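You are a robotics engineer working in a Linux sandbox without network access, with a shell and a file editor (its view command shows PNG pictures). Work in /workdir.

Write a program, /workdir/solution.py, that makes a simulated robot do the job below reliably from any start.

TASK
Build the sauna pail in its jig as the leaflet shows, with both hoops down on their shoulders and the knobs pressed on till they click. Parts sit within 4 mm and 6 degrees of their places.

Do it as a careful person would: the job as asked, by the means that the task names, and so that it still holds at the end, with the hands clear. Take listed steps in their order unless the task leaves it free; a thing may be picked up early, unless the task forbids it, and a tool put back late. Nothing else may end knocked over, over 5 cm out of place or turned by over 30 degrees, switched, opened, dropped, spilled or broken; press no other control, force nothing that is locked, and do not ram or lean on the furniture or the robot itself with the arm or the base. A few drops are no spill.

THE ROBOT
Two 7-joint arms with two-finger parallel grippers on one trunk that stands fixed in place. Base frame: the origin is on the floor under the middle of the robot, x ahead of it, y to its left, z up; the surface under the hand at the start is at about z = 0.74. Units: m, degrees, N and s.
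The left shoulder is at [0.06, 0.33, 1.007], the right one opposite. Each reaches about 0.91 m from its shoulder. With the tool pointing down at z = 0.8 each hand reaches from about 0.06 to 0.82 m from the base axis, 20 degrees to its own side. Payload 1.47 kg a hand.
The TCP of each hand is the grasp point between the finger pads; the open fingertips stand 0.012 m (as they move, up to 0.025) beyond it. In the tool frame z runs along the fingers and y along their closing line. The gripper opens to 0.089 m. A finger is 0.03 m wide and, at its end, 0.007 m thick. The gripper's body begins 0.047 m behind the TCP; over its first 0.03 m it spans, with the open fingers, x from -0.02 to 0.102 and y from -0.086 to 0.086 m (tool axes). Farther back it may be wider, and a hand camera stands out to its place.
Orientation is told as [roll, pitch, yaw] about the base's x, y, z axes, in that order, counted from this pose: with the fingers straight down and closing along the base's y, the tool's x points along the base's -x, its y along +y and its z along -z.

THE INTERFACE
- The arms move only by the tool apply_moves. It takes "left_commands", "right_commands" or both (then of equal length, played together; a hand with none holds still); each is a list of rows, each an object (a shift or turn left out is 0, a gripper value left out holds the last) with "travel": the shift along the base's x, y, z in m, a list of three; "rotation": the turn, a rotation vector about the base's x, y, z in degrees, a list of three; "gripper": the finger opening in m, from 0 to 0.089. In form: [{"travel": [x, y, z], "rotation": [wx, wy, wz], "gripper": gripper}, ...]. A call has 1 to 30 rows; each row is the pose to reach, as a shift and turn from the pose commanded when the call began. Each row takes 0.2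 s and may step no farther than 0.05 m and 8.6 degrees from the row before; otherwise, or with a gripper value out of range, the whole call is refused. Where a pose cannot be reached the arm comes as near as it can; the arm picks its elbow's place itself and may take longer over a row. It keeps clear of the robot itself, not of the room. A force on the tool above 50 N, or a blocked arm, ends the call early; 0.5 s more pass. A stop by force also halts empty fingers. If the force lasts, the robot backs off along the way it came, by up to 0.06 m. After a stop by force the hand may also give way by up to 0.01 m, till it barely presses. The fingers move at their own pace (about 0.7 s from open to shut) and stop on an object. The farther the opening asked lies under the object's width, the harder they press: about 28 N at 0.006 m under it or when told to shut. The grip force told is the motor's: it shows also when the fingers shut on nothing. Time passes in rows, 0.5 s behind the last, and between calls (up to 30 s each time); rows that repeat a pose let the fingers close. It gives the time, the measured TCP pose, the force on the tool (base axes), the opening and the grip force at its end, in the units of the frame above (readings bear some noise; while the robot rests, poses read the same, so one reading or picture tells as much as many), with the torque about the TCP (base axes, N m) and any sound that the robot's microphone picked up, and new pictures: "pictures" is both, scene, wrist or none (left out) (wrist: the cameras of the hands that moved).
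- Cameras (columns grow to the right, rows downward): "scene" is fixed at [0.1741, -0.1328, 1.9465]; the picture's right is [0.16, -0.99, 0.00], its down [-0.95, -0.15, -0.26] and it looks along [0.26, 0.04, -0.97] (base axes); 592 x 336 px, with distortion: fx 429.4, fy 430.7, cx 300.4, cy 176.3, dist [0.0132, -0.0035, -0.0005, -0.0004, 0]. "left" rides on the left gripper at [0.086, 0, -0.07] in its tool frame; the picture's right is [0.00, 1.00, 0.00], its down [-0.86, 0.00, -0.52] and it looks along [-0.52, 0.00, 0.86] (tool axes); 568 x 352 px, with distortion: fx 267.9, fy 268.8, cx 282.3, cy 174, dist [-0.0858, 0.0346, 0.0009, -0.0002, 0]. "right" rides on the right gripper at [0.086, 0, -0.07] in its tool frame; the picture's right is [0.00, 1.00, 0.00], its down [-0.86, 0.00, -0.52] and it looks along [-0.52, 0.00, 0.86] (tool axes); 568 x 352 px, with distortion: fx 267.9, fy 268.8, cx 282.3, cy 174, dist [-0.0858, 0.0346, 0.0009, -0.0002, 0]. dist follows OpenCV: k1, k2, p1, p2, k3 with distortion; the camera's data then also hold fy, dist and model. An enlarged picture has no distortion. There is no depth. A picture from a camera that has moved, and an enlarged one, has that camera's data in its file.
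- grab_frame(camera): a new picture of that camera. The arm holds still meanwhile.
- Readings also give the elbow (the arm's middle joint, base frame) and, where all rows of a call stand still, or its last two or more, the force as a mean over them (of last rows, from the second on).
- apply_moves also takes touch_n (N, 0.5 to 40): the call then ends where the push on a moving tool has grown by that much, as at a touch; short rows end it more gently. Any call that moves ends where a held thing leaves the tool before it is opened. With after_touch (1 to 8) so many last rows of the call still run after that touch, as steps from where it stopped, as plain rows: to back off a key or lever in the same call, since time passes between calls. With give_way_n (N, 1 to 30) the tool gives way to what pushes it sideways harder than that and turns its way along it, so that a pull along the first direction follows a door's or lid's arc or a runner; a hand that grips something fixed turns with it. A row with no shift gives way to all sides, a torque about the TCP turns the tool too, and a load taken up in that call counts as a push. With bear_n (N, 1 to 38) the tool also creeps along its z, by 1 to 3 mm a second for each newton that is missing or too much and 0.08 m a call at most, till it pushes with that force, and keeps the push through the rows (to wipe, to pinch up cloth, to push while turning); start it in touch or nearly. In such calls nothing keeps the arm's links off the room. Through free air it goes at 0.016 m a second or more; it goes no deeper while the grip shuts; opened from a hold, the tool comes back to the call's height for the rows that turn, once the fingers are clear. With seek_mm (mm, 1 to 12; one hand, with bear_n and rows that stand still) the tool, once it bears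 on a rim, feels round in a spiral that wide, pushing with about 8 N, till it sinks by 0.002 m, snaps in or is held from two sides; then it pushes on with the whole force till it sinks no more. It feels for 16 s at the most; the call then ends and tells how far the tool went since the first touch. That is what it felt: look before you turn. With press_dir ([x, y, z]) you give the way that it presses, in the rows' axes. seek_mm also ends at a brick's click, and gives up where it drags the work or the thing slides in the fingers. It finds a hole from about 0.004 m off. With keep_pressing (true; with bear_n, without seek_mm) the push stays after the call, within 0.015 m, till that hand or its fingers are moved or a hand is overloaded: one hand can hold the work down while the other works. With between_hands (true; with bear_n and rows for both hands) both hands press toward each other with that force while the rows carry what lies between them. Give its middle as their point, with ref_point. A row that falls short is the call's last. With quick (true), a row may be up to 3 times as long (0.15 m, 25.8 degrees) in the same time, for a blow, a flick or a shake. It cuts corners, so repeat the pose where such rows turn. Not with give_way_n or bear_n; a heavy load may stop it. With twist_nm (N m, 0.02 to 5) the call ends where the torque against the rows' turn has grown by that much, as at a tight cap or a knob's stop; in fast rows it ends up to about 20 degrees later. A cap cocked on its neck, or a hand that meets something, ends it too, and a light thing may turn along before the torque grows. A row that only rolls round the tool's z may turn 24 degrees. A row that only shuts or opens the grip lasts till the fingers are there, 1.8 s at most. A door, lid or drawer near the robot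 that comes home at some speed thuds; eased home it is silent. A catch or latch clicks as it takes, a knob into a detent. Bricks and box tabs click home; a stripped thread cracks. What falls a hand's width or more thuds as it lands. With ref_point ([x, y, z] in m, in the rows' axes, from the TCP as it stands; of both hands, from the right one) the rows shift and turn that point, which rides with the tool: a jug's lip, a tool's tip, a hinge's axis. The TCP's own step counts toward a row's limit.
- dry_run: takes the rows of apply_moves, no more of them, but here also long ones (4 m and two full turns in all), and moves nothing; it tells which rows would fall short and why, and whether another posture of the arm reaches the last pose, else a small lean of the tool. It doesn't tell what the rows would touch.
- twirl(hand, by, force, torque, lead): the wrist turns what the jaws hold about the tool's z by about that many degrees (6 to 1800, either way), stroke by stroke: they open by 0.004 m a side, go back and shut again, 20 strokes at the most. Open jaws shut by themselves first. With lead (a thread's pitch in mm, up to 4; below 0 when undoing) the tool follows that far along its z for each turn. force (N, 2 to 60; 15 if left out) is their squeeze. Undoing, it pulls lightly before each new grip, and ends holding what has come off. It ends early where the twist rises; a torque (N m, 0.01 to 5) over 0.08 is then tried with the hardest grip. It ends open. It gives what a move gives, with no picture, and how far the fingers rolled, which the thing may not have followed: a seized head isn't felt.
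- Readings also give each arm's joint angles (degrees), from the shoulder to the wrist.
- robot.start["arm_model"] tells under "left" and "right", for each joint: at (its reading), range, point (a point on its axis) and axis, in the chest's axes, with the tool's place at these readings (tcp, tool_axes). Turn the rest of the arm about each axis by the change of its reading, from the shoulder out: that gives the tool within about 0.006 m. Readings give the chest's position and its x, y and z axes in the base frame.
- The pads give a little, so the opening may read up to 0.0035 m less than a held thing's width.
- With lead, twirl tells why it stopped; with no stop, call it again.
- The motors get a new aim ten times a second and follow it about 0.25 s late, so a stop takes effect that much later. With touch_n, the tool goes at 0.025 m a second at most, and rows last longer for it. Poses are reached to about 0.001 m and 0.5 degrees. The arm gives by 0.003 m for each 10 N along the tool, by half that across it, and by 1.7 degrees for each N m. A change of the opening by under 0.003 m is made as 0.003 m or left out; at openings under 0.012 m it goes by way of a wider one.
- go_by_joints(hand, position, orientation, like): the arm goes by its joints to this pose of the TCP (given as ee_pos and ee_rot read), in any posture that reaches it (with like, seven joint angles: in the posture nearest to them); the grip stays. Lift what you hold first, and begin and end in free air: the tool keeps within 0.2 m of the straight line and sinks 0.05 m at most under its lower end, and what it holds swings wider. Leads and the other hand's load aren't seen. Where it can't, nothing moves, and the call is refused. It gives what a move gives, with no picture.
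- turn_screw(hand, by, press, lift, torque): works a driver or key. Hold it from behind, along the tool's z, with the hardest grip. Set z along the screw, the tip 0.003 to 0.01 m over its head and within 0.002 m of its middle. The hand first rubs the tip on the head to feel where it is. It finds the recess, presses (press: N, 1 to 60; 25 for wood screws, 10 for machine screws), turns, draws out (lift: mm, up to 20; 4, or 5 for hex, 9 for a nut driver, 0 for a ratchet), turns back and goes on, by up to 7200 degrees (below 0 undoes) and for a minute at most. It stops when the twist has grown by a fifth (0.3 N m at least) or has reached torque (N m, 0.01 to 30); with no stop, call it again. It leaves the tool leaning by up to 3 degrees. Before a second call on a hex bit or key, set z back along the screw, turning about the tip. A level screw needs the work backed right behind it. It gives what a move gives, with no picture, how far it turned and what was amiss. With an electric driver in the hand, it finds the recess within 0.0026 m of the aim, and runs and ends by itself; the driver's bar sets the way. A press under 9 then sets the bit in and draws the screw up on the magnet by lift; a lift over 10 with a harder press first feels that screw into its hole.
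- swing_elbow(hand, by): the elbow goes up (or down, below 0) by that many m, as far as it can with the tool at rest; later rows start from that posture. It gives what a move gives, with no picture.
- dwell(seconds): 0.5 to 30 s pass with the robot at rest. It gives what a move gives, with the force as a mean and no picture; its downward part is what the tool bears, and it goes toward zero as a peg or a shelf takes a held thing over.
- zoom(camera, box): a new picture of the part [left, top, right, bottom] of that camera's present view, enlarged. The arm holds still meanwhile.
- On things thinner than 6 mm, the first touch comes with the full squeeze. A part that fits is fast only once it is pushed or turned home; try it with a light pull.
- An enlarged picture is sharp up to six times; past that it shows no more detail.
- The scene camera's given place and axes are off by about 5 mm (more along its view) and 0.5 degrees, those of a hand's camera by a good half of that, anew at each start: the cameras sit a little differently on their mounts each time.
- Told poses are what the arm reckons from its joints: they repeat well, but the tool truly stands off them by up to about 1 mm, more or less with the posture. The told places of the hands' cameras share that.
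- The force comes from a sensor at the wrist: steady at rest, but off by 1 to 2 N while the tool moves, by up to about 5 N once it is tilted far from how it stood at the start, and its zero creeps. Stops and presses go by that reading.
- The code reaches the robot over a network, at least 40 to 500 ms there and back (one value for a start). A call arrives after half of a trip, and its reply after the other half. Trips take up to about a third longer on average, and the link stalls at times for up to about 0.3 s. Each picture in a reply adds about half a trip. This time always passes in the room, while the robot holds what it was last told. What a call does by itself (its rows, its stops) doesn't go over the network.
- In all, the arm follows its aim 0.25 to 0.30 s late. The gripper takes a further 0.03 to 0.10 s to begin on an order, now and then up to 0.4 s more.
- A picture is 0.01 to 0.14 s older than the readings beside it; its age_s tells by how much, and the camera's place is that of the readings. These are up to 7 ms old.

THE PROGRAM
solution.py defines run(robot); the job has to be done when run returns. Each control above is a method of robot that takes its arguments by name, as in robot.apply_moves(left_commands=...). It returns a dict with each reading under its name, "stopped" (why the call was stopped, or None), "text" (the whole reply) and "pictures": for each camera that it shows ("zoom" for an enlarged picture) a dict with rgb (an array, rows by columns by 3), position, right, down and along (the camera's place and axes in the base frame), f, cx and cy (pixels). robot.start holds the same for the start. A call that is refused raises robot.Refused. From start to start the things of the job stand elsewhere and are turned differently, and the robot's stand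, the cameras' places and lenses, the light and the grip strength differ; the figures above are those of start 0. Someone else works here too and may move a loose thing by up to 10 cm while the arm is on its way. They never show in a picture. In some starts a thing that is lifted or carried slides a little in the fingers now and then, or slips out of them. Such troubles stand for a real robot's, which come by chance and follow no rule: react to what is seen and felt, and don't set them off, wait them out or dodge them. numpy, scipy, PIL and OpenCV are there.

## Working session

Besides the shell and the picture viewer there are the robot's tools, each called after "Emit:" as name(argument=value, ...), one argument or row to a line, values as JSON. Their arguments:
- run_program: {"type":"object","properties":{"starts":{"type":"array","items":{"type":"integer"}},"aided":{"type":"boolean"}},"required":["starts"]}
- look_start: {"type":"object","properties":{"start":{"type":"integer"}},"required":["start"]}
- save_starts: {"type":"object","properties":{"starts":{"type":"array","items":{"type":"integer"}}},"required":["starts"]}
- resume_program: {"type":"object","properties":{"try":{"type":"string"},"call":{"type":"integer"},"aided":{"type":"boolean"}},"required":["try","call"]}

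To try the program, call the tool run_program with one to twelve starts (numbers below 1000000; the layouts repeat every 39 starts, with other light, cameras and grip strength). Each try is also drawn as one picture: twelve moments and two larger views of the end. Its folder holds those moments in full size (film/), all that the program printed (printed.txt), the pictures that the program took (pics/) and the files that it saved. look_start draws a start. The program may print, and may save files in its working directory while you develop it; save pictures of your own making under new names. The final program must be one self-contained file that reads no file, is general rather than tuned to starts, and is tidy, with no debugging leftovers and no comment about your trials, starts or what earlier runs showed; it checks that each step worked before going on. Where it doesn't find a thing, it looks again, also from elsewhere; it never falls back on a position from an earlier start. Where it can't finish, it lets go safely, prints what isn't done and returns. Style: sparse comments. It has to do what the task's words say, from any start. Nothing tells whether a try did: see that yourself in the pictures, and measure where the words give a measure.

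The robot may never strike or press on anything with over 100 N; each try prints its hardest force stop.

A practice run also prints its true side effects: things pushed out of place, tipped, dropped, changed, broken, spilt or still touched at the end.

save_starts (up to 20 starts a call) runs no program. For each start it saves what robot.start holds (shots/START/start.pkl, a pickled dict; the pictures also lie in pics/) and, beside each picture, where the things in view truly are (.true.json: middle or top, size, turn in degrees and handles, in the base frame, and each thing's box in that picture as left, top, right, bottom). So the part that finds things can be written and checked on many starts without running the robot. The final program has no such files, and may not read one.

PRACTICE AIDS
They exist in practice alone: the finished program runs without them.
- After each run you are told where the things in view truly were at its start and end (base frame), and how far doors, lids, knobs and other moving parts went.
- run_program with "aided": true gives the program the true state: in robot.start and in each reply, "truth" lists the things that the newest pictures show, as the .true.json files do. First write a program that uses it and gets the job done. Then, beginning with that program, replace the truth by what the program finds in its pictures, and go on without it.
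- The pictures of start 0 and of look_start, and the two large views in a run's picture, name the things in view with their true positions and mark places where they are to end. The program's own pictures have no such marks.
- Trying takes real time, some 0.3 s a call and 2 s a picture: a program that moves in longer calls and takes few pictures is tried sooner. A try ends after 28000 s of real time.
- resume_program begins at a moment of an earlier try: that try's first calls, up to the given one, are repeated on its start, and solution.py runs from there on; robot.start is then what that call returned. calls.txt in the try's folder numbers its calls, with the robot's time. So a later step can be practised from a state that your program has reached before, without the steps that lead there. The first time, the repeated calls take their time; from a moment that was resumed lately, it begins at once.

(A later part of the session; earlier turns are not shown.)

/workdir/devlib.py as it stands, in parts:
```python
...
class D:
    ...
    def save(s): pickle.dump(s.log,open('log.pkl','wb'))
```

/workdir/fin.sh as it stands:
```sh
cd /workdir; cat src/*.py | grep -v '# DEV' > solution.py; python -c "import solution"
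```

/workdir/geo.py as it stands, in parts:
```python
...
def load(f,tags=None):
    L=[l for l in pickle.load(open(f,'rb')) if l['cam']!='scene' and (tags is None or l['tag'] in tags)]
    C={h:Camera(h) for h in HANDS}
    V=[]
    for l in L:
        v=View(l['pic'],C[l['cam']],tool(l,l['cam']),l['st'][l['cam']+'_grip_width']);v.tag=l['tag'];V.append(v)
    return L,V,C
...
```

```bash
cd /workdir && sh fin.sh && cp -r src v/src_058 && wc -l solution.py && awk 'length>120{print FILENAME": "FNR}' solution.py; grep -n "DEV\|open(\|pickle\|truth" solution.py; diff v/final_057.py solution.py
```

```text
2459 solution.py
1308a1309
> BRINK = 0.17                # what falls nearer than this to the table's edge may go over it
1435,1436c1436,1437
<     def room(self, solid, poses):
<         """One where the solid is well clear in all these poses, zero or less where it touches."""
---
>     def room(self, solid, poses, berth=0.0):
>         """One where the solid is well clear in all these poses, zero or less where it comes within the berth."""
1444c1445
<                 room = min(room, ((solid.distance(put(inv(T), rows[:, :3])) + rows[:, 4]) / rows[:, 3]).min())
---
>                 room = min(room, ((solid.distance(put(inv(T), rows[:, :3])) - berth + rows[:, 4]) / rows[:, 3]).min())
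1554a1556,1581
>     def way_up(self, visit, thing):
>         """The way to free air with a part. From the table's edge it first goes inward, as low as there is room for."""
>         scene, obstacles, arm = self.scene, self.around(thing), self.arms[visit.hand]
>         hand, held = gripper(visit.grasp.width), inv(visit.grasp.T)
>         shifts = np.reshape([grid((-0.18, 0.19), (-0.21, 0.22), z, 0.03) for z in (0.05, 0.075, 0.11, 0.15)], (-1, 3))
>         spots, jig = thing.middle + shifts, scene.jig[:3, 3]
>         gain = np.minimum(scene.inset(spots), BRINK) - scene.inset(thing.middle)
>         gain -= 0.3 * shifts[:, 2] + 0.1 * flat_distance(spots, thing.middle)
>         gain[(flat_distance(spots, jig) < 0.14) | (flat_distance(spots - shifts / 2, jig) < 0.11)] = 0
>         standing = cKDTree(obstacles.rows[obstacles.rows[:, 2] > scene.table + 0.06, :2])
>         worth = gain + 0.3 * np.minimum(standing.query(spots[:, :2])[0], 0.12)
> 
>         def clear(way):
>             return all(obstacles.room(solid, [T @ offset], min(0.004 * k, 0.015)) > 0
>                        for k, T in enumerate(polyline(way, 0.012, 9))
>                        for solid, offset in ((thing.solid, held), (hand, np.eye(4))))
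> 
>         for shift in (shifts[k] for k in np.argsort(-worth) if gain[k] > 0.015):
>             corners = [shifted(visit.tool, shift * UP), shifted(visit.tool, shift)]
>             if max(map(arm.stretch, corners)) < REACH and clear(corners):
>                 lane = self.lane(visit.hand, corners, visit.q, np.r_[hand.corners, put(held, thing.solid.corners)])
>                 postures = arm.inverse(np.array(polyline(corners, 0.04, 9)), visit.q)[0]
>                 if lane and clear(lane[0]) and all(obstacles.clear_of_arm(arm, q) for q in postures):
>                     return lane[0]
>         return visit.loaded[0][2:]
> 
1906c1933
<     def pick(self, thing, visit):
---
>     def pick(self, thing, visit, way_up):
1915c1942
<         rig.go(hand, *visit.loaded[0][2:])
---
>         rig.go(hand, *way_up)
2005c2032,2033
<         choice = Planner(self.rig.arm, self.scene, shun).choose(things, goals)
---
>         planner = Planner(self.rig.arm, self.scene, shun)
>         choice = planner.choose(things, goals)
2009c2037
<         if self.pick(thing, pick):
---
>         if self.pick(thing, pick, planner.way_up(pick, thing)):
```

Emit:
run_program(
  starts=[390,391,392,393,394,395,396],
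)

```text
start 390: the program ran to its end; ended at 1385 s after 787 calls; force stops 0; side effects: none; picture: runs/059_start390/film.png
truly, at the start (base frame, m): tall brown stave middle [0.476, -0.493, 0.839], turned 58.0 degrees; short pale stave middle [0.68, -0.079, 0.802], turned -25.0 degrees; short pale stave middle [0.357, -0.452, 0.802], turned 122.0 degrees; short pale stave middle [0.462, -0.21, 0.802], turned -79.0 degrees; short pale stave middle [0.417, -0.315, 0.802], turned -9.0 degrees; short pale stave middle [0.342, -0.19, 0.802], turned -174.0 degrees; short pale stave middle [0.35, -0.336, 0.802], turned 171.0 degrees; tall brown stave middle [0.378, 0.203, 0.839], turned -157.0 degrees; short pale stave middle [0.696, 0.096, 0.802], turned -33.0 degrees; short pale stave middle [0.447, 0.032, 0.802], turned -160.0 degrees; short pale stave middle [0.384, 0.007, 0.802], turned -48.0 degrees; short pale stave middle [0.507, 0.2, 0.757], turned -125.0 degrees; short pale stave middle [0.413, -0.161, 0.802], turned -41.0 degrees; short pale stave middle [0.597, 0.032, 0.802], turned 43.0 degrees; wide copper hoop middle [0.589, 0.319, 0.748], turned 30.0 degrees; narrow copper hoop middle [0.713, -0.446, 0.748], turned -4.0 degrees
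truly, at the end (base frame, m): tall brown stave middle [0.531, -0.156, 0.849], turned -90.0 degrees; short pale stave middle [0.472, -0.128, 0.812], turned -141.0 degrees; short pale stave middle [0.589, -0.033, 0.812], turned 39.0 degrees; short pale stave middle [0.472, -0.033, 0.812], turned 142.0 degrees; short pale stave middle [0.604, -0.097, 0.812], turned -13.0 degrees; short pale stave middle [0.563, -0.012, 0.813], turned 65.0 degrees; short pale stave middle [0.564, -0.148, 0.812], turned -64.0 degrees; tall brown stave middle [0.531, -0.005, 0.849], turned 90.0 degrees; short pale stave middle [0.498, -0.012, 0.812], turned 116.0 degrees; short pale stave middle [0.499, -0.149, 0.812], turned -115.0 degrees; short pale stave middle [0.589, -0.127, 0.812], turned -38.0 degrees; short pale stave middle [0.457, -0.096, 0.812], turned -168.0 degrees; short pale stave middle [0.604, -0.063, 0.812], turned 13.0 degrees; short pale stave middle [0.457, -0.063, 0.812], turned 167.0 degrees; wide copper hoop middle [0.531, -0.08, 0.788], turned -175.0 degrees; narrow copper hoop middle [0.531, -0.08, 0.854], turned -129.0 degrees
The pail is built.

start 391: the program ran to its end; ended at 1587 s after 896 calls; force stops 0; side effects: none; picture: runs/059_start391/film.png
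truly, at the start (base frame, m): tall brown stave middle [0.43, -0.235, 0.839], turned -112.0 degrees; short pale stave middle [0.3, -0.377, 0.802], turned -128.0 degrees; short pale stave middle [0.653, -0.173, 0.802], turned 172.0 degrees; short pale stave middle [0.658, -0.076, 0.802], turned -3.0 degrees; short pale stave middle [0.588, -0.028, 0.802], turned -42.0 degrees; short pale stave middle [0.357, -0.464, 0.802], turned 88.0 degrees; short pale stave middle [0.432, -0.476, 0.802], turned -44.0 degrees; tall brown stave middle [0.5, -0.089, 0.784], turned 67.0 degrees; short pale stave middle [0.57, -0.047, 0.757], turned 24.0 degrees; short pale stave middle [0.663, 0.086, 0.802], turned -95.0 degrees; short pale stave middle [0.382, -0.02, 0.802], turned 154.0 degrees; short pale stave middle [0.377, 0.253, 0.802], turned -136.0 degrees; short pale stave middle [0.299, 0.124, 0.802], turned -146.0 degrees; short pale stave middle [0.301, -0.181, 0.802], turned -174.0 degrees; wide copper hoop middle [0.594, 0.254, 0.748], turned -14.0 degrees; narrow copper hoop middle [0.591, -0.466, 0.748], turned -105.0 degrees
truly, at the end (base frame, m): tall brown stave middle [0.48, -0.206, 0.849], turned -89.0 degrees; short pale stave middle [0.54, -0.084, 0.812], turned 37.0 degrees; short pale stave middle [0.45, -0.061, 0.812], turned 115.0 degrees; short pale stave middle [0.448, -0.198, 0.812], turned -115.0 degrees; short pale stave middle [0.407, -0.113, 0.812], turned 167.0 degrees; short pale stave middle [0.539, -0.178, 0.812], turned -38.0 degrees; short pale stave middle [0.421, -0.083, 0.812], turned 140.0 degrees; tall brown stave middle [0.483, -0.054, 0.849], turned 88.0 degrees; short pale stave middle [0.406, -0.147, 0.812], turned -167.0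 degrees; short pale stave middle [0.422, -0.178, 0.812], turned -142.0 degrees; short pale stave middle [0.554, -0.147, 0.812], turned -13.0 degrees; short pale stave middle [0.554, -0.114, 0.812], turned 12.0 degrees; short pale stave middle [0.513, -0.199, 0.812], turned -64.0 degrees; short pale stave middle [0.515, -0.063, 0.812], turned 63.0 degrees; wide copper hoop middle [0.48, -0.13, 0.788], turned 52.0 degrees; narrow copper hoop middle [0.48, -0.13, 0.854], turned -54.0 degrees
Looking again: something has turned up.
The pail is built.

start 392: the program ran to its end; ended at 1612 s after 899 calls; force stops 0; side effects: none; picture: runs/059_start392/film.png
truly, at the start (base frame, m): tall brown stave middle [0.33, -0.184, 0.839], turned 176.0 degrees; short pale stave middle [0.644, -0.032, 0.802], turned 18.0 degrees; short pale stave middle [0.361, -0.411, 0.802], turned -118.0 degrees; short pale stave middle [0.561, -0.009, 0.802], turned 91.0 degrees; short pale stave middle [0.659, -0.317, 0.802], turned -173.0 degrees; short pale stave middle [0.371, -0.252, 0.802], turned -105.0 degrees; short pale stave middle [0.317, -0.357, 0.802], turned 172.0 degrees; tall brown stave middle [0.341, -0.08, 0.839], turned -155.0 degrees; short pale stave middle [0.443, 0.188, 0.756], turned 91.0 degrees; short pale stave middle [0.647, 0.107, 0.802], turned 39.0 degrees; short pale stave middle [0.553, -0.238, 0.802], turned -136.0 degrees; short pale stave middle [0.303, 0.228, 0.802], turned 106.0 degrees; short pale stave middle [0.611, -0.13, 0.802], turned 169.0 degrees; short pale stave middle [0.334, -0.01, 0.802], turned -29.0 degrees; wide copper hoop middle [0.564, 0.286, 0.748], turned 55.0 degrees; narrow copper hoop middle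 [0.572, -0.481, 0.748], turned 177.0 degrees
truly, at the end (base frame, m): tall brown stave middle [0.48, -0.055, 0.849], turned 89.0 degrees; short pale stave middle [0.407, -0.112, 0.812], turned 167.0 degrees; short pale stave middle [0.539, -0.178, 0.812], turned -38.0 degrees; short pale stave middle [0.448, -0.199, 0.812], turned -115.0 degrees; short pale stave middle [0.448, -0.062, 0.812], turned 115.0 degrees; short pale stave middle [0.553, -0.113, 0.812], turned 13.0 degrees; short pale stave middle [0.513, -0.199, 0.812], turned -64.0 degrees; tall brown stave middle [0.481, -0.206, 0.849], turned -89.0 degrees; short pale stave middle [0.406, -0.146, 0.812], turned -168.0 degrees; short pale stave middle [0.422, -0.179, 0.812], turned -141.0 degrees; short pale stave middle [0.422, -0.082, 0.812], turned 141.0 degrees; short pale stave middle [0.513, -0.062, 0.812], turned 64.0 degrees; short pale stave middle [0.554, -0.147, 0.812], turned -13.0 degrees; short pale stave middle [0.539, -0.083, 0.812], turned 38.0 degrees; wide copper hoop middle [0.48, -0.13, 0.788], turned 123.0 degrees; narrow copper hoop middle [0.48, -0.13, 0.854], turned 36.0 degrees
Looking again: stopped in row 7 (left hand): the held thing left the tool; the commanded pose is now the measured one.
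The pail is built.

start 393: the program ran to its end; ended at 2242 s after 1358 calls; force stops 0; side effects: none; picture: runs/059_start393/film.png
truly, at the start (base frame, m): tall brown stave middle [0.236, -0.203, 0.839], turned -139.0 degrees; short pale stave middle [0.617, -0.198, 0.802], turned 170.0 degrees; short pale stave middle [0.451, -0.102, 0.802], turned -177.0 degrees; short pale stave middle [0.603, -0.08, 0.802], turned 132.0 degrees; short pale stave middle [0.313, -0.042, 0.802], turned -53.0 degrees; short pale stave middle [0.556, 0.058, 0.802], turned 20.0 degrees; short pale stave middle [0.568, -0.003, 0.802], turned -134.0 degrees; tall brown stave middle [0.282, 0.053, 0.839], turned 126.0 degrees; short pale stave middle [0.424, 0.245, 0.802], turned 118.0 degrees; short pale stave middle [0.232, 0.236, 0.802], turned -169.0 degrees; short pale stave middle [0.236, -0.009, 0.802], turned -145.0 degrees; short pale stave middle [0.519, 0.116, 0.802], turned 102.0 degrees; short pale stave middle [0.329, 0.476, 0.802], turned -83.0 degrees; short pale stave middle [0.242, 0.364, 0.802], turned 102.0 degrees; wide copper hoop middle [0.508, 0.438, 0.748], turned 51.0 degrees; narrow copper hoop middle [0.418, -0.346, 0.748], turned 52.0 degrees
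truly, at the end (base frame, m): tall brown stave middle [0.432, -0.055, 0.849], turned -90.0 degrees; short pale stave middle [0.504, 0.003, 0.812], turned -12.0 degrees; short pale stave middle [0.356, 0.004, 0.812], turned -167.0 degrees; short pale stave middle [0.398, 0.089, 0.812], turned 116.0 degrees; short pale stave middle [0.489, 0.067, 0.812], turned 39.0 degrees; short pale stave middle [0.399, -0.049, 0.812], turned -116.0 degrees; short pale stave middle [0.372, 0.068, 0.812], turned 141.0 degrees; tall brown stave middle [0.431, 0.095, 0.849], turned 91.0 degrees; short pale stave middle [0.373, -0.028, 0.812], turned -141.0 degrees; short pale stave middle [0.464, -0.048, 0.812], turned -64.0 degrees; short pale stave middle [0.463, 0.088, 0.812], turned 65.0 degrees; short pale stave middle [0.357, 0.039, 0.812], turned 167.0 degrees; short pale stave middle [0.49, -0.027, 0.813], turned -39.0 degrees; short pale stave middle [0.504, 0.037, 0.812], turned 13.0 degrees; wide copper hoop middle [0.43, 0.02, 0.788], turned -13.0 degrees; narrow copper hoop middle [0.431, 0.02, 0.854], turned -38.0 degrees
Looking again: a wide hoop is gone.
Looking again: stopped in row 18 (right hand): the held thing left the tool; the commanded pose is now the measured one.
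Looking again: the fingers missed a part.
Looking again: no way was found to bring a knob to the jig.
Looking again: a knob would not go on its peg.
Looking again: a knob would not go on its peg.
Looking again: a knob would not go on its peg.
Not in place: knob.

start 394: the program ran to its end; ended at 1341 s after 816 calls; force stops 0; side effects: none; picture: runs/059_start394/film.png
truly, at the start (base frame, m): tall brown stave middle [0.445, -0.147, 0.839], turned -137.0 degrees; short pale stave middle [0.56, -0.151, 0.802], turned -83.0 degrees; short pale stave middle [0.643, -0.161, 0.802], turned -67.0 degrees; short pale stave middle [0.465, -0.4, 0.802], turned 179.0 degrees; short pale stave middle [0.478, -0.348, 0.802], turned 68.0 degrees; short pale stave middle [0.393, -0.455, 0.802], turned 83.0 degrees; short pale stave middle [0.453, -0.009, 0.802], turned 124.0 degrees; tall brown stave middle [0.624, 0.2, 0.839], turned -139.0 degrees; short pale stave middle [0.752, -0.003, 0.802], turned 122.0 degrees; short pale stave middle [0.498, 0.386, 0.802], turned 43.0 degrees; short pale stave middle [0.711, -0.098, 0.802], turned 70.0 degrees; short pale stave middle [0.46, 0.164, 0.802], turned 154.0 degrees; short pale stave middle [0.412, 0.321, 0.802], turned -10.0 degrees; short pale stave middle [0.392, -0.089, 0.802], turned -86.0 degrees; wide copper hoop middle [0.69, 0.343, 0.748], turned 168.0 degrees; narrow copper hoop middle [0.709, -0.364, 0.748], turned 166.0 degrees
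truly, at the end (base frame, m): tall brown stave middle [0.581, 0.045, 0.849], turned 89.0 degrees; short pale stave middle [0.507, -0.048, 0.812], turned -167.0 degrees; short pale stave middle [0.522, -0.078, 0.812], turned -141.0 degrees; short pale stave middle [0.654, -0.047, 0.812], turned -13.0 degrees; short pale stave middle [0.548, 0.038, 0.812], turned 115.0 degrees; short pale stave middle [0.614, -0.098, 0.812], turned -64.0 degrees; short pale stave middle [0.64, -0.077, 0.812], turned -38.0 degrees; tall brown stave middle [0.581, -0.106, 0.85], turned -89.0 degrees; short pale stave middle [0.507, -0.013, 0.812], turned 167.0 degrees; short pale stave middle [0.549, -0.099, 0.812], turned -115.0 degrees; short pale stave middle [0.522, 0.017, 0.812], turned 141.0 degrees; short pale stave middle [0.654, -0.014, 0.812], turned 13.0 degrees; short pale stave middle [0.64, 0.017, 0.812], turned 39.0 degrees; short pale stave middle [0.615, 0.038, 0.813], turned 65.0 degrees; wide copper hoop middle [0.581, -0.03, 0.788], turned 93.0 degrees; narrow copper hoop middle [0.581, -0.03, 0.854], turned 108.0 degrees
The pail is built.

start 395: the program ran to its end; ended at 1837 s after 999 calls; force stops 0; side effects: none; picture: runs/059_start395/film.png
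truly, at the start (base frame, m): tall brown stave middle [0.54, -0.016, 0.839], turned 85.0 degrees; short pale stave middle [0.547, -0.203, 0.802], turned -168.0 degrees; short pale stave middle [0.495, -0.275, 0.777], turned -130.0 degrees; short pale stave middle [0.602, -0.387, 0.802], turned -92.0 degrees; short pale stave middle [0.262, -0.456, 0.802], turned -151.0 degrees; short pale stave middle [0.366, -0.201, 0.802], turned 133.0 degrees; short pale stave middle [0.344, -0.382, 0.802], turned 2.0 degrees; tall brown stave middle [0.285, 0.166, 0.839], turned -93.0 degrees; short pale stave middle [0.24, 0.171, 0.802], turned 3.0 degrees; short pale stave middle [0.262, -0.125, 0.802], turned 75.0 degrees; short pale stave middle [0.271, -0.019, 0.802], turned 166.0 degrees; short pale stave middle [0.574, -0.107, 0.802], turned 5.0 degrees; short pale stave middle [0.524, 0.032, 0.802], turned 138.0 degrees; short pale stave middle [0.437, 0.177, 0.802], turned -107.0 degrees; wide copper hoop middle [0.41, 0.323, 0.748], turned 85.0 degrees; narrow copper hoop middle [0.47, -0.415, 0.748], turned -90.0 degrees
truly, at the end (base frame, m): tall brown stave middle [0.431, -0.155, 0.849], turned -89.0 degrees; short pale stave middle [0.504, -0.096, 0.812], turned -12.0 degrees; short pale stave middle [0.357, -0.064, 0.812], turned 167.0 degrees; short pale stave middle [0.398, -0.011, 0.812], turned 116.0 degrees; short pale stave middle [0.464, -0.148, 0.812], turned -63.0 degrees; short pale stave middle [0.372, -0.128, 0.812], turned -141.0 degrees; short pale stave middle [0.357, -0.098, 0.812], turned -167.0 degrees; tall brown stave middle [0.43, -0.004, 0.849], turned 90.0 degrees; short pale stave middle [0.463, -0.011, 0.812], turned 65.0 degrees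; short pale stave middle [0.49, -0.127, 0.812], turned -39.0 degrees; short pale stave middle [0.489, -0.032, 0.812], turned 39.0 degrees; short pale stave middle [0.398, -0.149, 0.812], turned -115.0 degrees; short pale stave middle [0.503, -0.062, 0.812], turned 14.0 degrees; short pale stave middle [0.372, -0.032, 0.812], turned 141.0 degrees; wide copper hoop middle [0.43, -0.08, 0.788], turned 94.0 degrees; narrow copper hoop middle [0.431, -0.08, 0.854], turned -20.0 degrees
Looking again: stopped in row 4 (right hand): the held thing left the tool; the commanded pose is now the measured one.
Looking again: the knob does not sit in the fingers as it should.
The pail is built.

start 396: the program ran to its end; ended at 1320 s after 820 calls; force stops 0; side effects: none; picture: runs/059_start396/film.png
truly, at the start (base frame, m): tall brown stave middle [0.424, -0.186, 0.839], turned -49.0 degrees; short pale stave middle [0.657, 0.0, 0.802], turned 99.0 degrees; short pale stave middle [0.656, -0.169, 0.802], turned -17.0 degrees; short pale stave middle [0.311, -0.102, 0.802], turned 24.0 degrees; short pale stave middle [0.433, -0.491, 0.802], turned 107.0 degrees; short pale stave middle [0.469, -0.408, 0.802], turned -176.0 degrees; short pale stave middle [0.29, -0.308, 0.802], turned 71.0 degrees; tall brown stave middle [0.344, 0.245, 0.839], turned -88.0 degrees; short pale stave middle [0.661, 0.118, 0.802], turned -104.0 degrees; short pale stave middle [0.536, 0.021, 0.802], turned -102.0 degrees; short pale stave middle [0.318, 0.021, 0.802], turned -171.0 degrees; short pale stave middle [0.605, -0.052, 0.802], turned 89.0 degrees; short pale stave middle [0.319, 0.365, 0.802], turned 18.0 degrees; short pale stave middle [0.365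, -0.124, 0.802], turned -130.0 degrees; wide copper hoop middle [0.686, 0.304, 0.748], turned -83.0 degrees; narrow copper hoop middle [0.61, -0.428, 0.748], turned 178.0 degrees
truly, at the end (base frame, m): tall brown stave middle [0.481, -0.156, 0.849], turned -89.0 degrees; short pale stave middle [0.421, -0.033, 0.812], turned 142.0 degrees; short pale stave middle [0.407, -0.097, 0.812], turned -167.0 degrees; short pale stave middle [0.514, -0.148, 0.812], turned -64.0 degrees; short pale stave middle [0.448, -0.149, 0.812], turned -115.0 degrees; short pale stave middle [0.447, -0.013, 0.812], turned 115.0 degrees; short pale stave middle [0.514, -0.012, 0.812], turned 64.0 degrees; tall brown stave middle [0.48, -0.005, 0.849], turned 89.0 degrees; short pale stave middle [0.406, -0.063, 0.812], turned 167.0 degrees; short pale stave middle [0.422, -0.128, 0.812], turned -141.0 degrees; short pale stave middle [0.54, -0.033, 0.812], turned 38.0 degrees; short pale stave middle [0.554, -0.097, 0.812], turned -13.0 degrees; short pale stave middle [0.554, -0.064, 0.812], turned 13.0 degrees; short pale stave middle [0.54, -0.127, 0.812], turned -38.0 degrees; wide copper hoop middle [0.48, -0.08, 0.789], turned -126.0 degrees; narrow copper hoop middle [0.481, -0.08, 0.854], turned -35.0 degrees
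The pail is built.
```

```bash
cd /workdir && python - <<'E'
import glob,json,re,os,numpy as np
r='runs/059_start393/'
fs=sorted(glob.glob(r+'pics/*.json'),key=lambda f:int(re.match(r'\d+',os.path.basename(f)).group()))
for f in fs:
    n=int(re.match(r'\d+',os.path.basename(f)).group())
    c=json.load(open(f))
    if n>760 and ('zoom' in f or c['position'][2]<1.1): print(os.path.basename(f),np.round(c['position'],3),np.round(c['along'],2))
E
```

```text
762_zoom.json [0.23  0.019 1.13 ] [ 0.58 -0.   -0.81]
765_zoom.json [0.53  0.194 1.13 ] [-0.29 -0.5  -0.81]
768_zoom.json [ 0.532 -0.153  1.13 ] [-0.29  0.5  -0.81]
774_left.json [0.298 0.334 0.905] [-0.    0.33 -0.94]
788_left.json [ 0.374 -0.045  1.086] [-0.    0.33 -0.95]
791_left.json [ 0.489 -0.044  1.088] [ 0.    0.33 -0.95]
794_left.json [ 0.433 -0.048  1.08 ] [-0.01  0.34 -0.94]
804_left.json [ 0.431 -0.034  1.087] [ 0.    0.33 -0.94]
809_right.json [ 0.229 -0.152  1.094] [ 0.08  0.51 -0.86]
812_right.json [ 0.229 -0.152  0.886] [ 0.08  0.51 -0.86]
826_zoom.json [0.345 0.105 1.07 ] [ 0.51 -0.09 -0.86]
833_right.json [0.346 0.104 1.088] [ 0.51 -0.09 -0.86]
857_right.json [ 0.37  -0.448  1.055] [-0.78  0.28 -0.56]
860_right.json [ 0.371 -0.448  0.843] [-0.78  0.28 -0.56]
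924_right.json [ 0.578 -0.208  1.094] [ 0.31 -0.41 -0.86]
927_right.json [ 0.578 -0.208  0.887] [ 0.31 -0.42 -0.85]
934_right.json [ 0.604 -0.247  0.915] [ 0.14 -0.19 -0.97]
1000_right.json [ 0.645 -0.307  0.915] [-0.1   0.18 -0.98]
1004_right.json [ 0.561 -0.223  1.094] [ 0.4  -0.33 -0.86]
1007_right.json [ 0.561 -0.223  0.886] [ 0.4  -0.33 -0.86]
1015_right.json [ 0.547 -0.331  0.897] [ 0.48  0.3  -0.83]
1023_right.json [ 0.543 -0.234  0.898] [ 0.5  -0.26 -0.83]
1082_right.json [ 0.612 -0.323  0.913] [ 0.1   0.28 -0.95]
1094_zoom.json [ 0.506 -0.141  1.031] [-0.53  0.63 -0.56]
1117_zoom.json [ 0.505 -0.141  1.029] [-0.54  0.64 -0.56]
1142_zoom.json [ 0.505 -0.139  1.03 ] [-0.53  0.63 -0.56]
1216_right.json [ 0.591 -0.289  0.913] [ 0.23  0.06 -0.97]
1229_zoom.json [ 0.533 -0.069  1.054] [-0.67  0.12 -0.73]
1253_zoom.json [ 0.538 -0.069  1.043] [-0.73  0.12 -0.67]
1276_zoom.json [ 0.537 -0.07   1.043] [-0.73  0.13 -0.67]
1350_right.json [ 0.619 -0.328  0.912] [ 0.08  0.31 -0.95]
1362_zoom.json [ 0.532 -0.11   1.031] [-0.72  0.42 -0.56]
1385_zoom.json [ 0.533 -0.11   1.03 ] [-0.72  0.42 -0.55]
1409_zoom.json [ 0.532 -0.11   1.03 ] [-0.72  0.42 -0.55]
```

View /workdir/runs/059_start393/film.png

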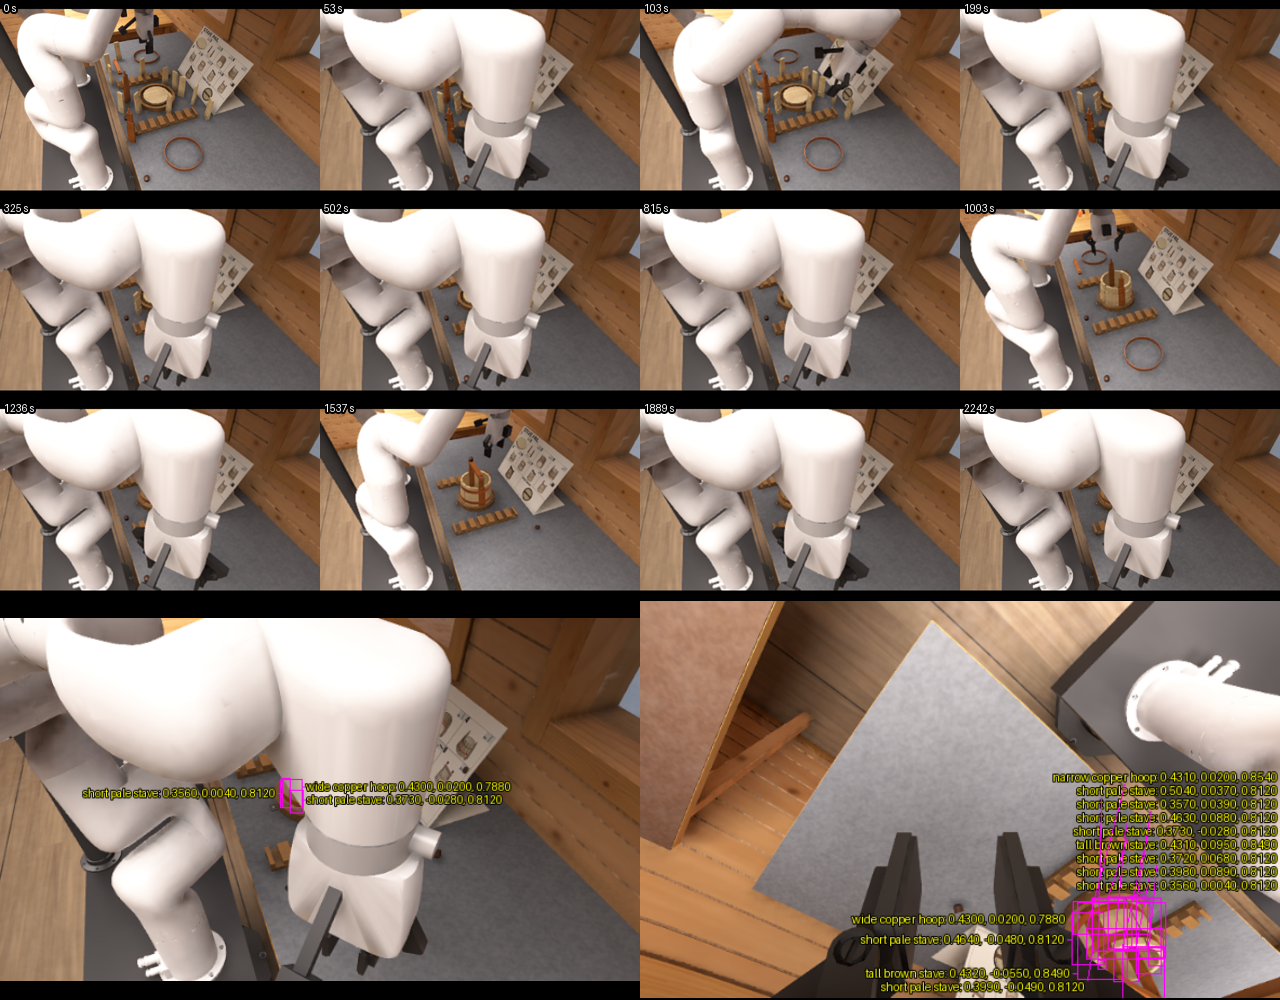

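```bash
cd /workdir && python - <<'E'
from PIL import Image,ImageDraw
r='runs/059_start393/pics/'
names=['860_right','927_right','934_right','1000_right','1007_right','1015_right','1023_right','1082_right','1094_zoom','1216_right','1229_zoom','1362_zoom']
out=Image.new('RGB',(568*3,352*4))
for i,f in enumerate(names):
    im=Image.open(r+f+'.png').convert('RGB').rotate(180);im.thumbnail((568,352));ImageDraw.Draw(im).text((4,4),f,fill=(255,255,0))
    out.paste(im,(i%3*568,i//3*352))
out.save('/tmp/s.png')
E
sed -n 296,347p src/e_scene.py; sed -n 396,455p src/e_scene.py; grep -n "knob" src/c_parts.py
```

```text
    def see_through(self, thing, views):
        """The share of a part's pixels that show the felt instead; pale wood in shade passes for brown."""
        felt = [view.felt[view.area(thing)] for view in self.stage(views)]
        return np.concatenate(felt + [[False]]).mean()

    def recheck(self, thing, views):
        """Fits a loose part afresh to some close views."""
        self.stage(views)
        if thing.kind == 'knob':
            self.settle_knob(thing, views)
        else:
            thing.quality = self.settle(thing, views, (3, 2, 1))
        if thing.kind in STAVES and lowest(thing.T, thing.solid) < self.table - MM:
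            self.unsink(thing, views)
        thing.cover = self.cover(thing, views)

    def unsink(self, stave, views):
        """Views from one side tell little of depth, so a stave that seems sunk into the table is laid on it."""
        up = max((stave.T[:3, :3] @ R[2] for R in LYING), key=lambda up: up[2])
        T = pose(stave.middle, turn(np.degrees(np.cross(up, UP)))) @ shifted(stave.T, -stave.middle)
        rise = self.table - lowest(T, stave.solid)
        if up[2] > 0.985 and -0.001 < rise < 0.01:
            stave.T = shifted(T, rise * UP)
            stave.quality = refine([stave], views, (4, 4, 0.2, 0.2, 0.2, 5), (3, 2, 1))

    def settle_knob(self, knob, views):
        """A knob's outline tells whether it lies on its side, and its dark bore whether it stands on its head."""
        def fitted(R):
            T = pose(knob.middle - R @ knob.solid.middle, R)
            guess = Thing('knob', shifted(T, (lowest(knob.T, knob.solid) - lowest(T, knob.solid)) * UP))
            for view in views:
                view.stage([other for other in self.things if other is not knob] + [guess])
            return refine([guess], views, (5, 5, 1, 0, 0, 12 * (abs(R[2, 2]) < 0.7)), (3, 2, 1, 0.6)), guess.T

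        now = fitted(knob.T[:3, :3])
        other = max(map(fitted, [np.eye(3)] + [rz(yaw) @ ry(-90) for yaw in range(0, 360, 30)]), key=lambda fit: fit[0])
        knob.quality, knob.T = other if other[0] > 1.06 * now[0] else now
        if abs(knob.T[2, 2]) > 0.7:
            rings = knob.middle + np.array([circle(r, KNOB_HEIGHT / 2) for r in (1.5, 7.5)]) * MM
            bore, face = sample(views[-1].rgb, views[-1].project(rings)).sum(-1)
            print('  bore', round(np.median(bore) / np.percentile(face, 25), 2))  # DEV
            if (np.median(bore) < 0.7 * np.percentile(face, 25)) != (knob.T[2, 2] < 0):
                knob.quality, knob.T = fitted(knob.T[:3, :3] @ rx(180))

    def follow(self, thing, views):
        """Fits a part that was slid along the table, and may have lagged or turned."""
        guesses = [Thing(thing.kind, pose(thing.middle + [x, y, 0], rz(yaw)) @ shifted(thing.T, -thing.middle))
                   for x, y, yaw in itertools.product((0, 0.008, -0.008), (0, 0.008, -0.008), (0, 9, -9, 18, -18))]
        for view in views:
            view.stage([other for other in self.things if other is not thing])
        thing.T = max(guesses, key=lambda guess: refine([guess], views, (6, 6, 0.5, 1, 1, 8), (6, 4, 2, 1))).T

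    def printed(self, thing):
        """Whether this is only a picture on the leaflet, or something behind it."""
        spots = [put(inv(other.T), thing.middle) for other in self.fixtures if other.kind == 'leaflet']
        return any(x > 0.566 * z - 0.008 and abs(y) < 0.24 for x, y, z in spots)

    def rest_poses(self, thing):
        """The ways that a part near this pose could stand or lie."""
        axis, middle = thing.T[:3, 0 if thing.kind == 'bar' else 2], thing.middle
        if thing.kind == 'bar':
            turns = [frame_about(axis) @ ry(-90) @ rx(roll) for roll in (90, 180)]
        elif thing.kind in STAVES and abs(axis[2]) < 0.9:
            turns = [frame_about(way * axis) @ rz(roll) for way in (1, -1) for roll in (0, 180)]
        else:
            upright = [levelled(flipped(thing, R).T)[:3, :3] for R in HALF_TURNS[2 * (axis[2] < 0):][:2]]
            return [Thing(thing.kind, pose([*(middle - R @ thing.solid.middle)[:2], self.table], R))
                    for R in upright[:1 + (thing.kind in STAVES)]]
        return [Thing(thing.kind, pose(middle - R @ thing.solid.middle, R)) for R in turns]

    def reconsider(self, thing, views):
        """Tries the other ways that a part could lie, given all the rest."""
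        self.loose.remove(thing)
        near = self.stage(nearest_views(thing, views, 8))
        for view in near:
            view.gains = self.evidence(view)
        best = self.best_of([Thing(thing.kind, thing.T)] + self.rest_poses(thing), near)
        if thing.kind in STAVES and tilt(best.T) > 20:
            slides = [Thing(best.kind, best.T @ pose(slide * UP)) for slide in (0, -0.025, -0.012, 0.012, 0.025)]
            best = self.best_of(slides, near)
            best = self.best_of([flipped(best, R @ rz(roll)) for R in HALF_TURNS for roll in (0, 90)], near)
            best = self.best_of([Thing(best.kind, best.T @ pose([x, y, 0])) for x, y in
                                 ((0, 0), (0.007, 0), (-0.007, 0), (0, 0.008), (0, -0.008))], near)
        thing.T, thing.quality, thing.cover = best.T, best.quality, best.cover
        self.loose.append(thing)
        self.stage(views)

    def best_of(self, guesses, views, reaches=(6, 4, 2.5, 1.5)):
        near = nearest_views(guesses[0], views, 8)
        worth = []
        for thing in guesses:
            thing.quality = self.settle(thing, near, reaches)
            gain, area = np.sum([view.gain(thing) for view in near] + [(0, 1e-9)], 0)
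            sunk = self.table - lowest(thing.T, thing.solid)
            thing.cover = gain / area
            likely = 0.5 if thing.kind not in STAVES and tilt(thing.T) > 1 else 0.7 if sunk > 0.004 else 1
            worth.append(likely * thing.quality * max(gain, 0))
        return guesses[np.argmax(worth)]

    def settle(self, thing, views, reaches):
        """Fits a loose part to the views; one that all but stands on the table is stood on it."""
        if thing.kind not in STAVES and thing.T[2, 2] < -0.7:
            thing.T = flipped(thing, rx(180)).T
        standing = tilt(thing.T) < 0.5 and abs(thing.T[2, 3] - self.table) < MM
        quality = refine([thing], views, (5, 5, 0.2, 0, 0, 6) if standing else FREE, reaches)
        if tilt(thing.T) < 2.5 and abs(thing.T[2, 3] - self.table) < 0.004:
            middle, thing.T = thing.middle, levelled(thing.T)
            thing.T[:3, 3] += np.r_[(middle - thing.middle)[:2], self.table - thing.T[2, 3]]
            quality = 1.1 * refine([thing], views, (3, 3, 0.2, 0, 0, 5), reaches[-2:])
        return quality


47:    'knob': Solid([[circle(11, 0), circle(11, 15)], [circle(11, 15), circle(5, KNOB_HEIGHT)]], DARK, 2.5),
57:         'bar': 'handle bar', 'knob': 'knob'}
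```

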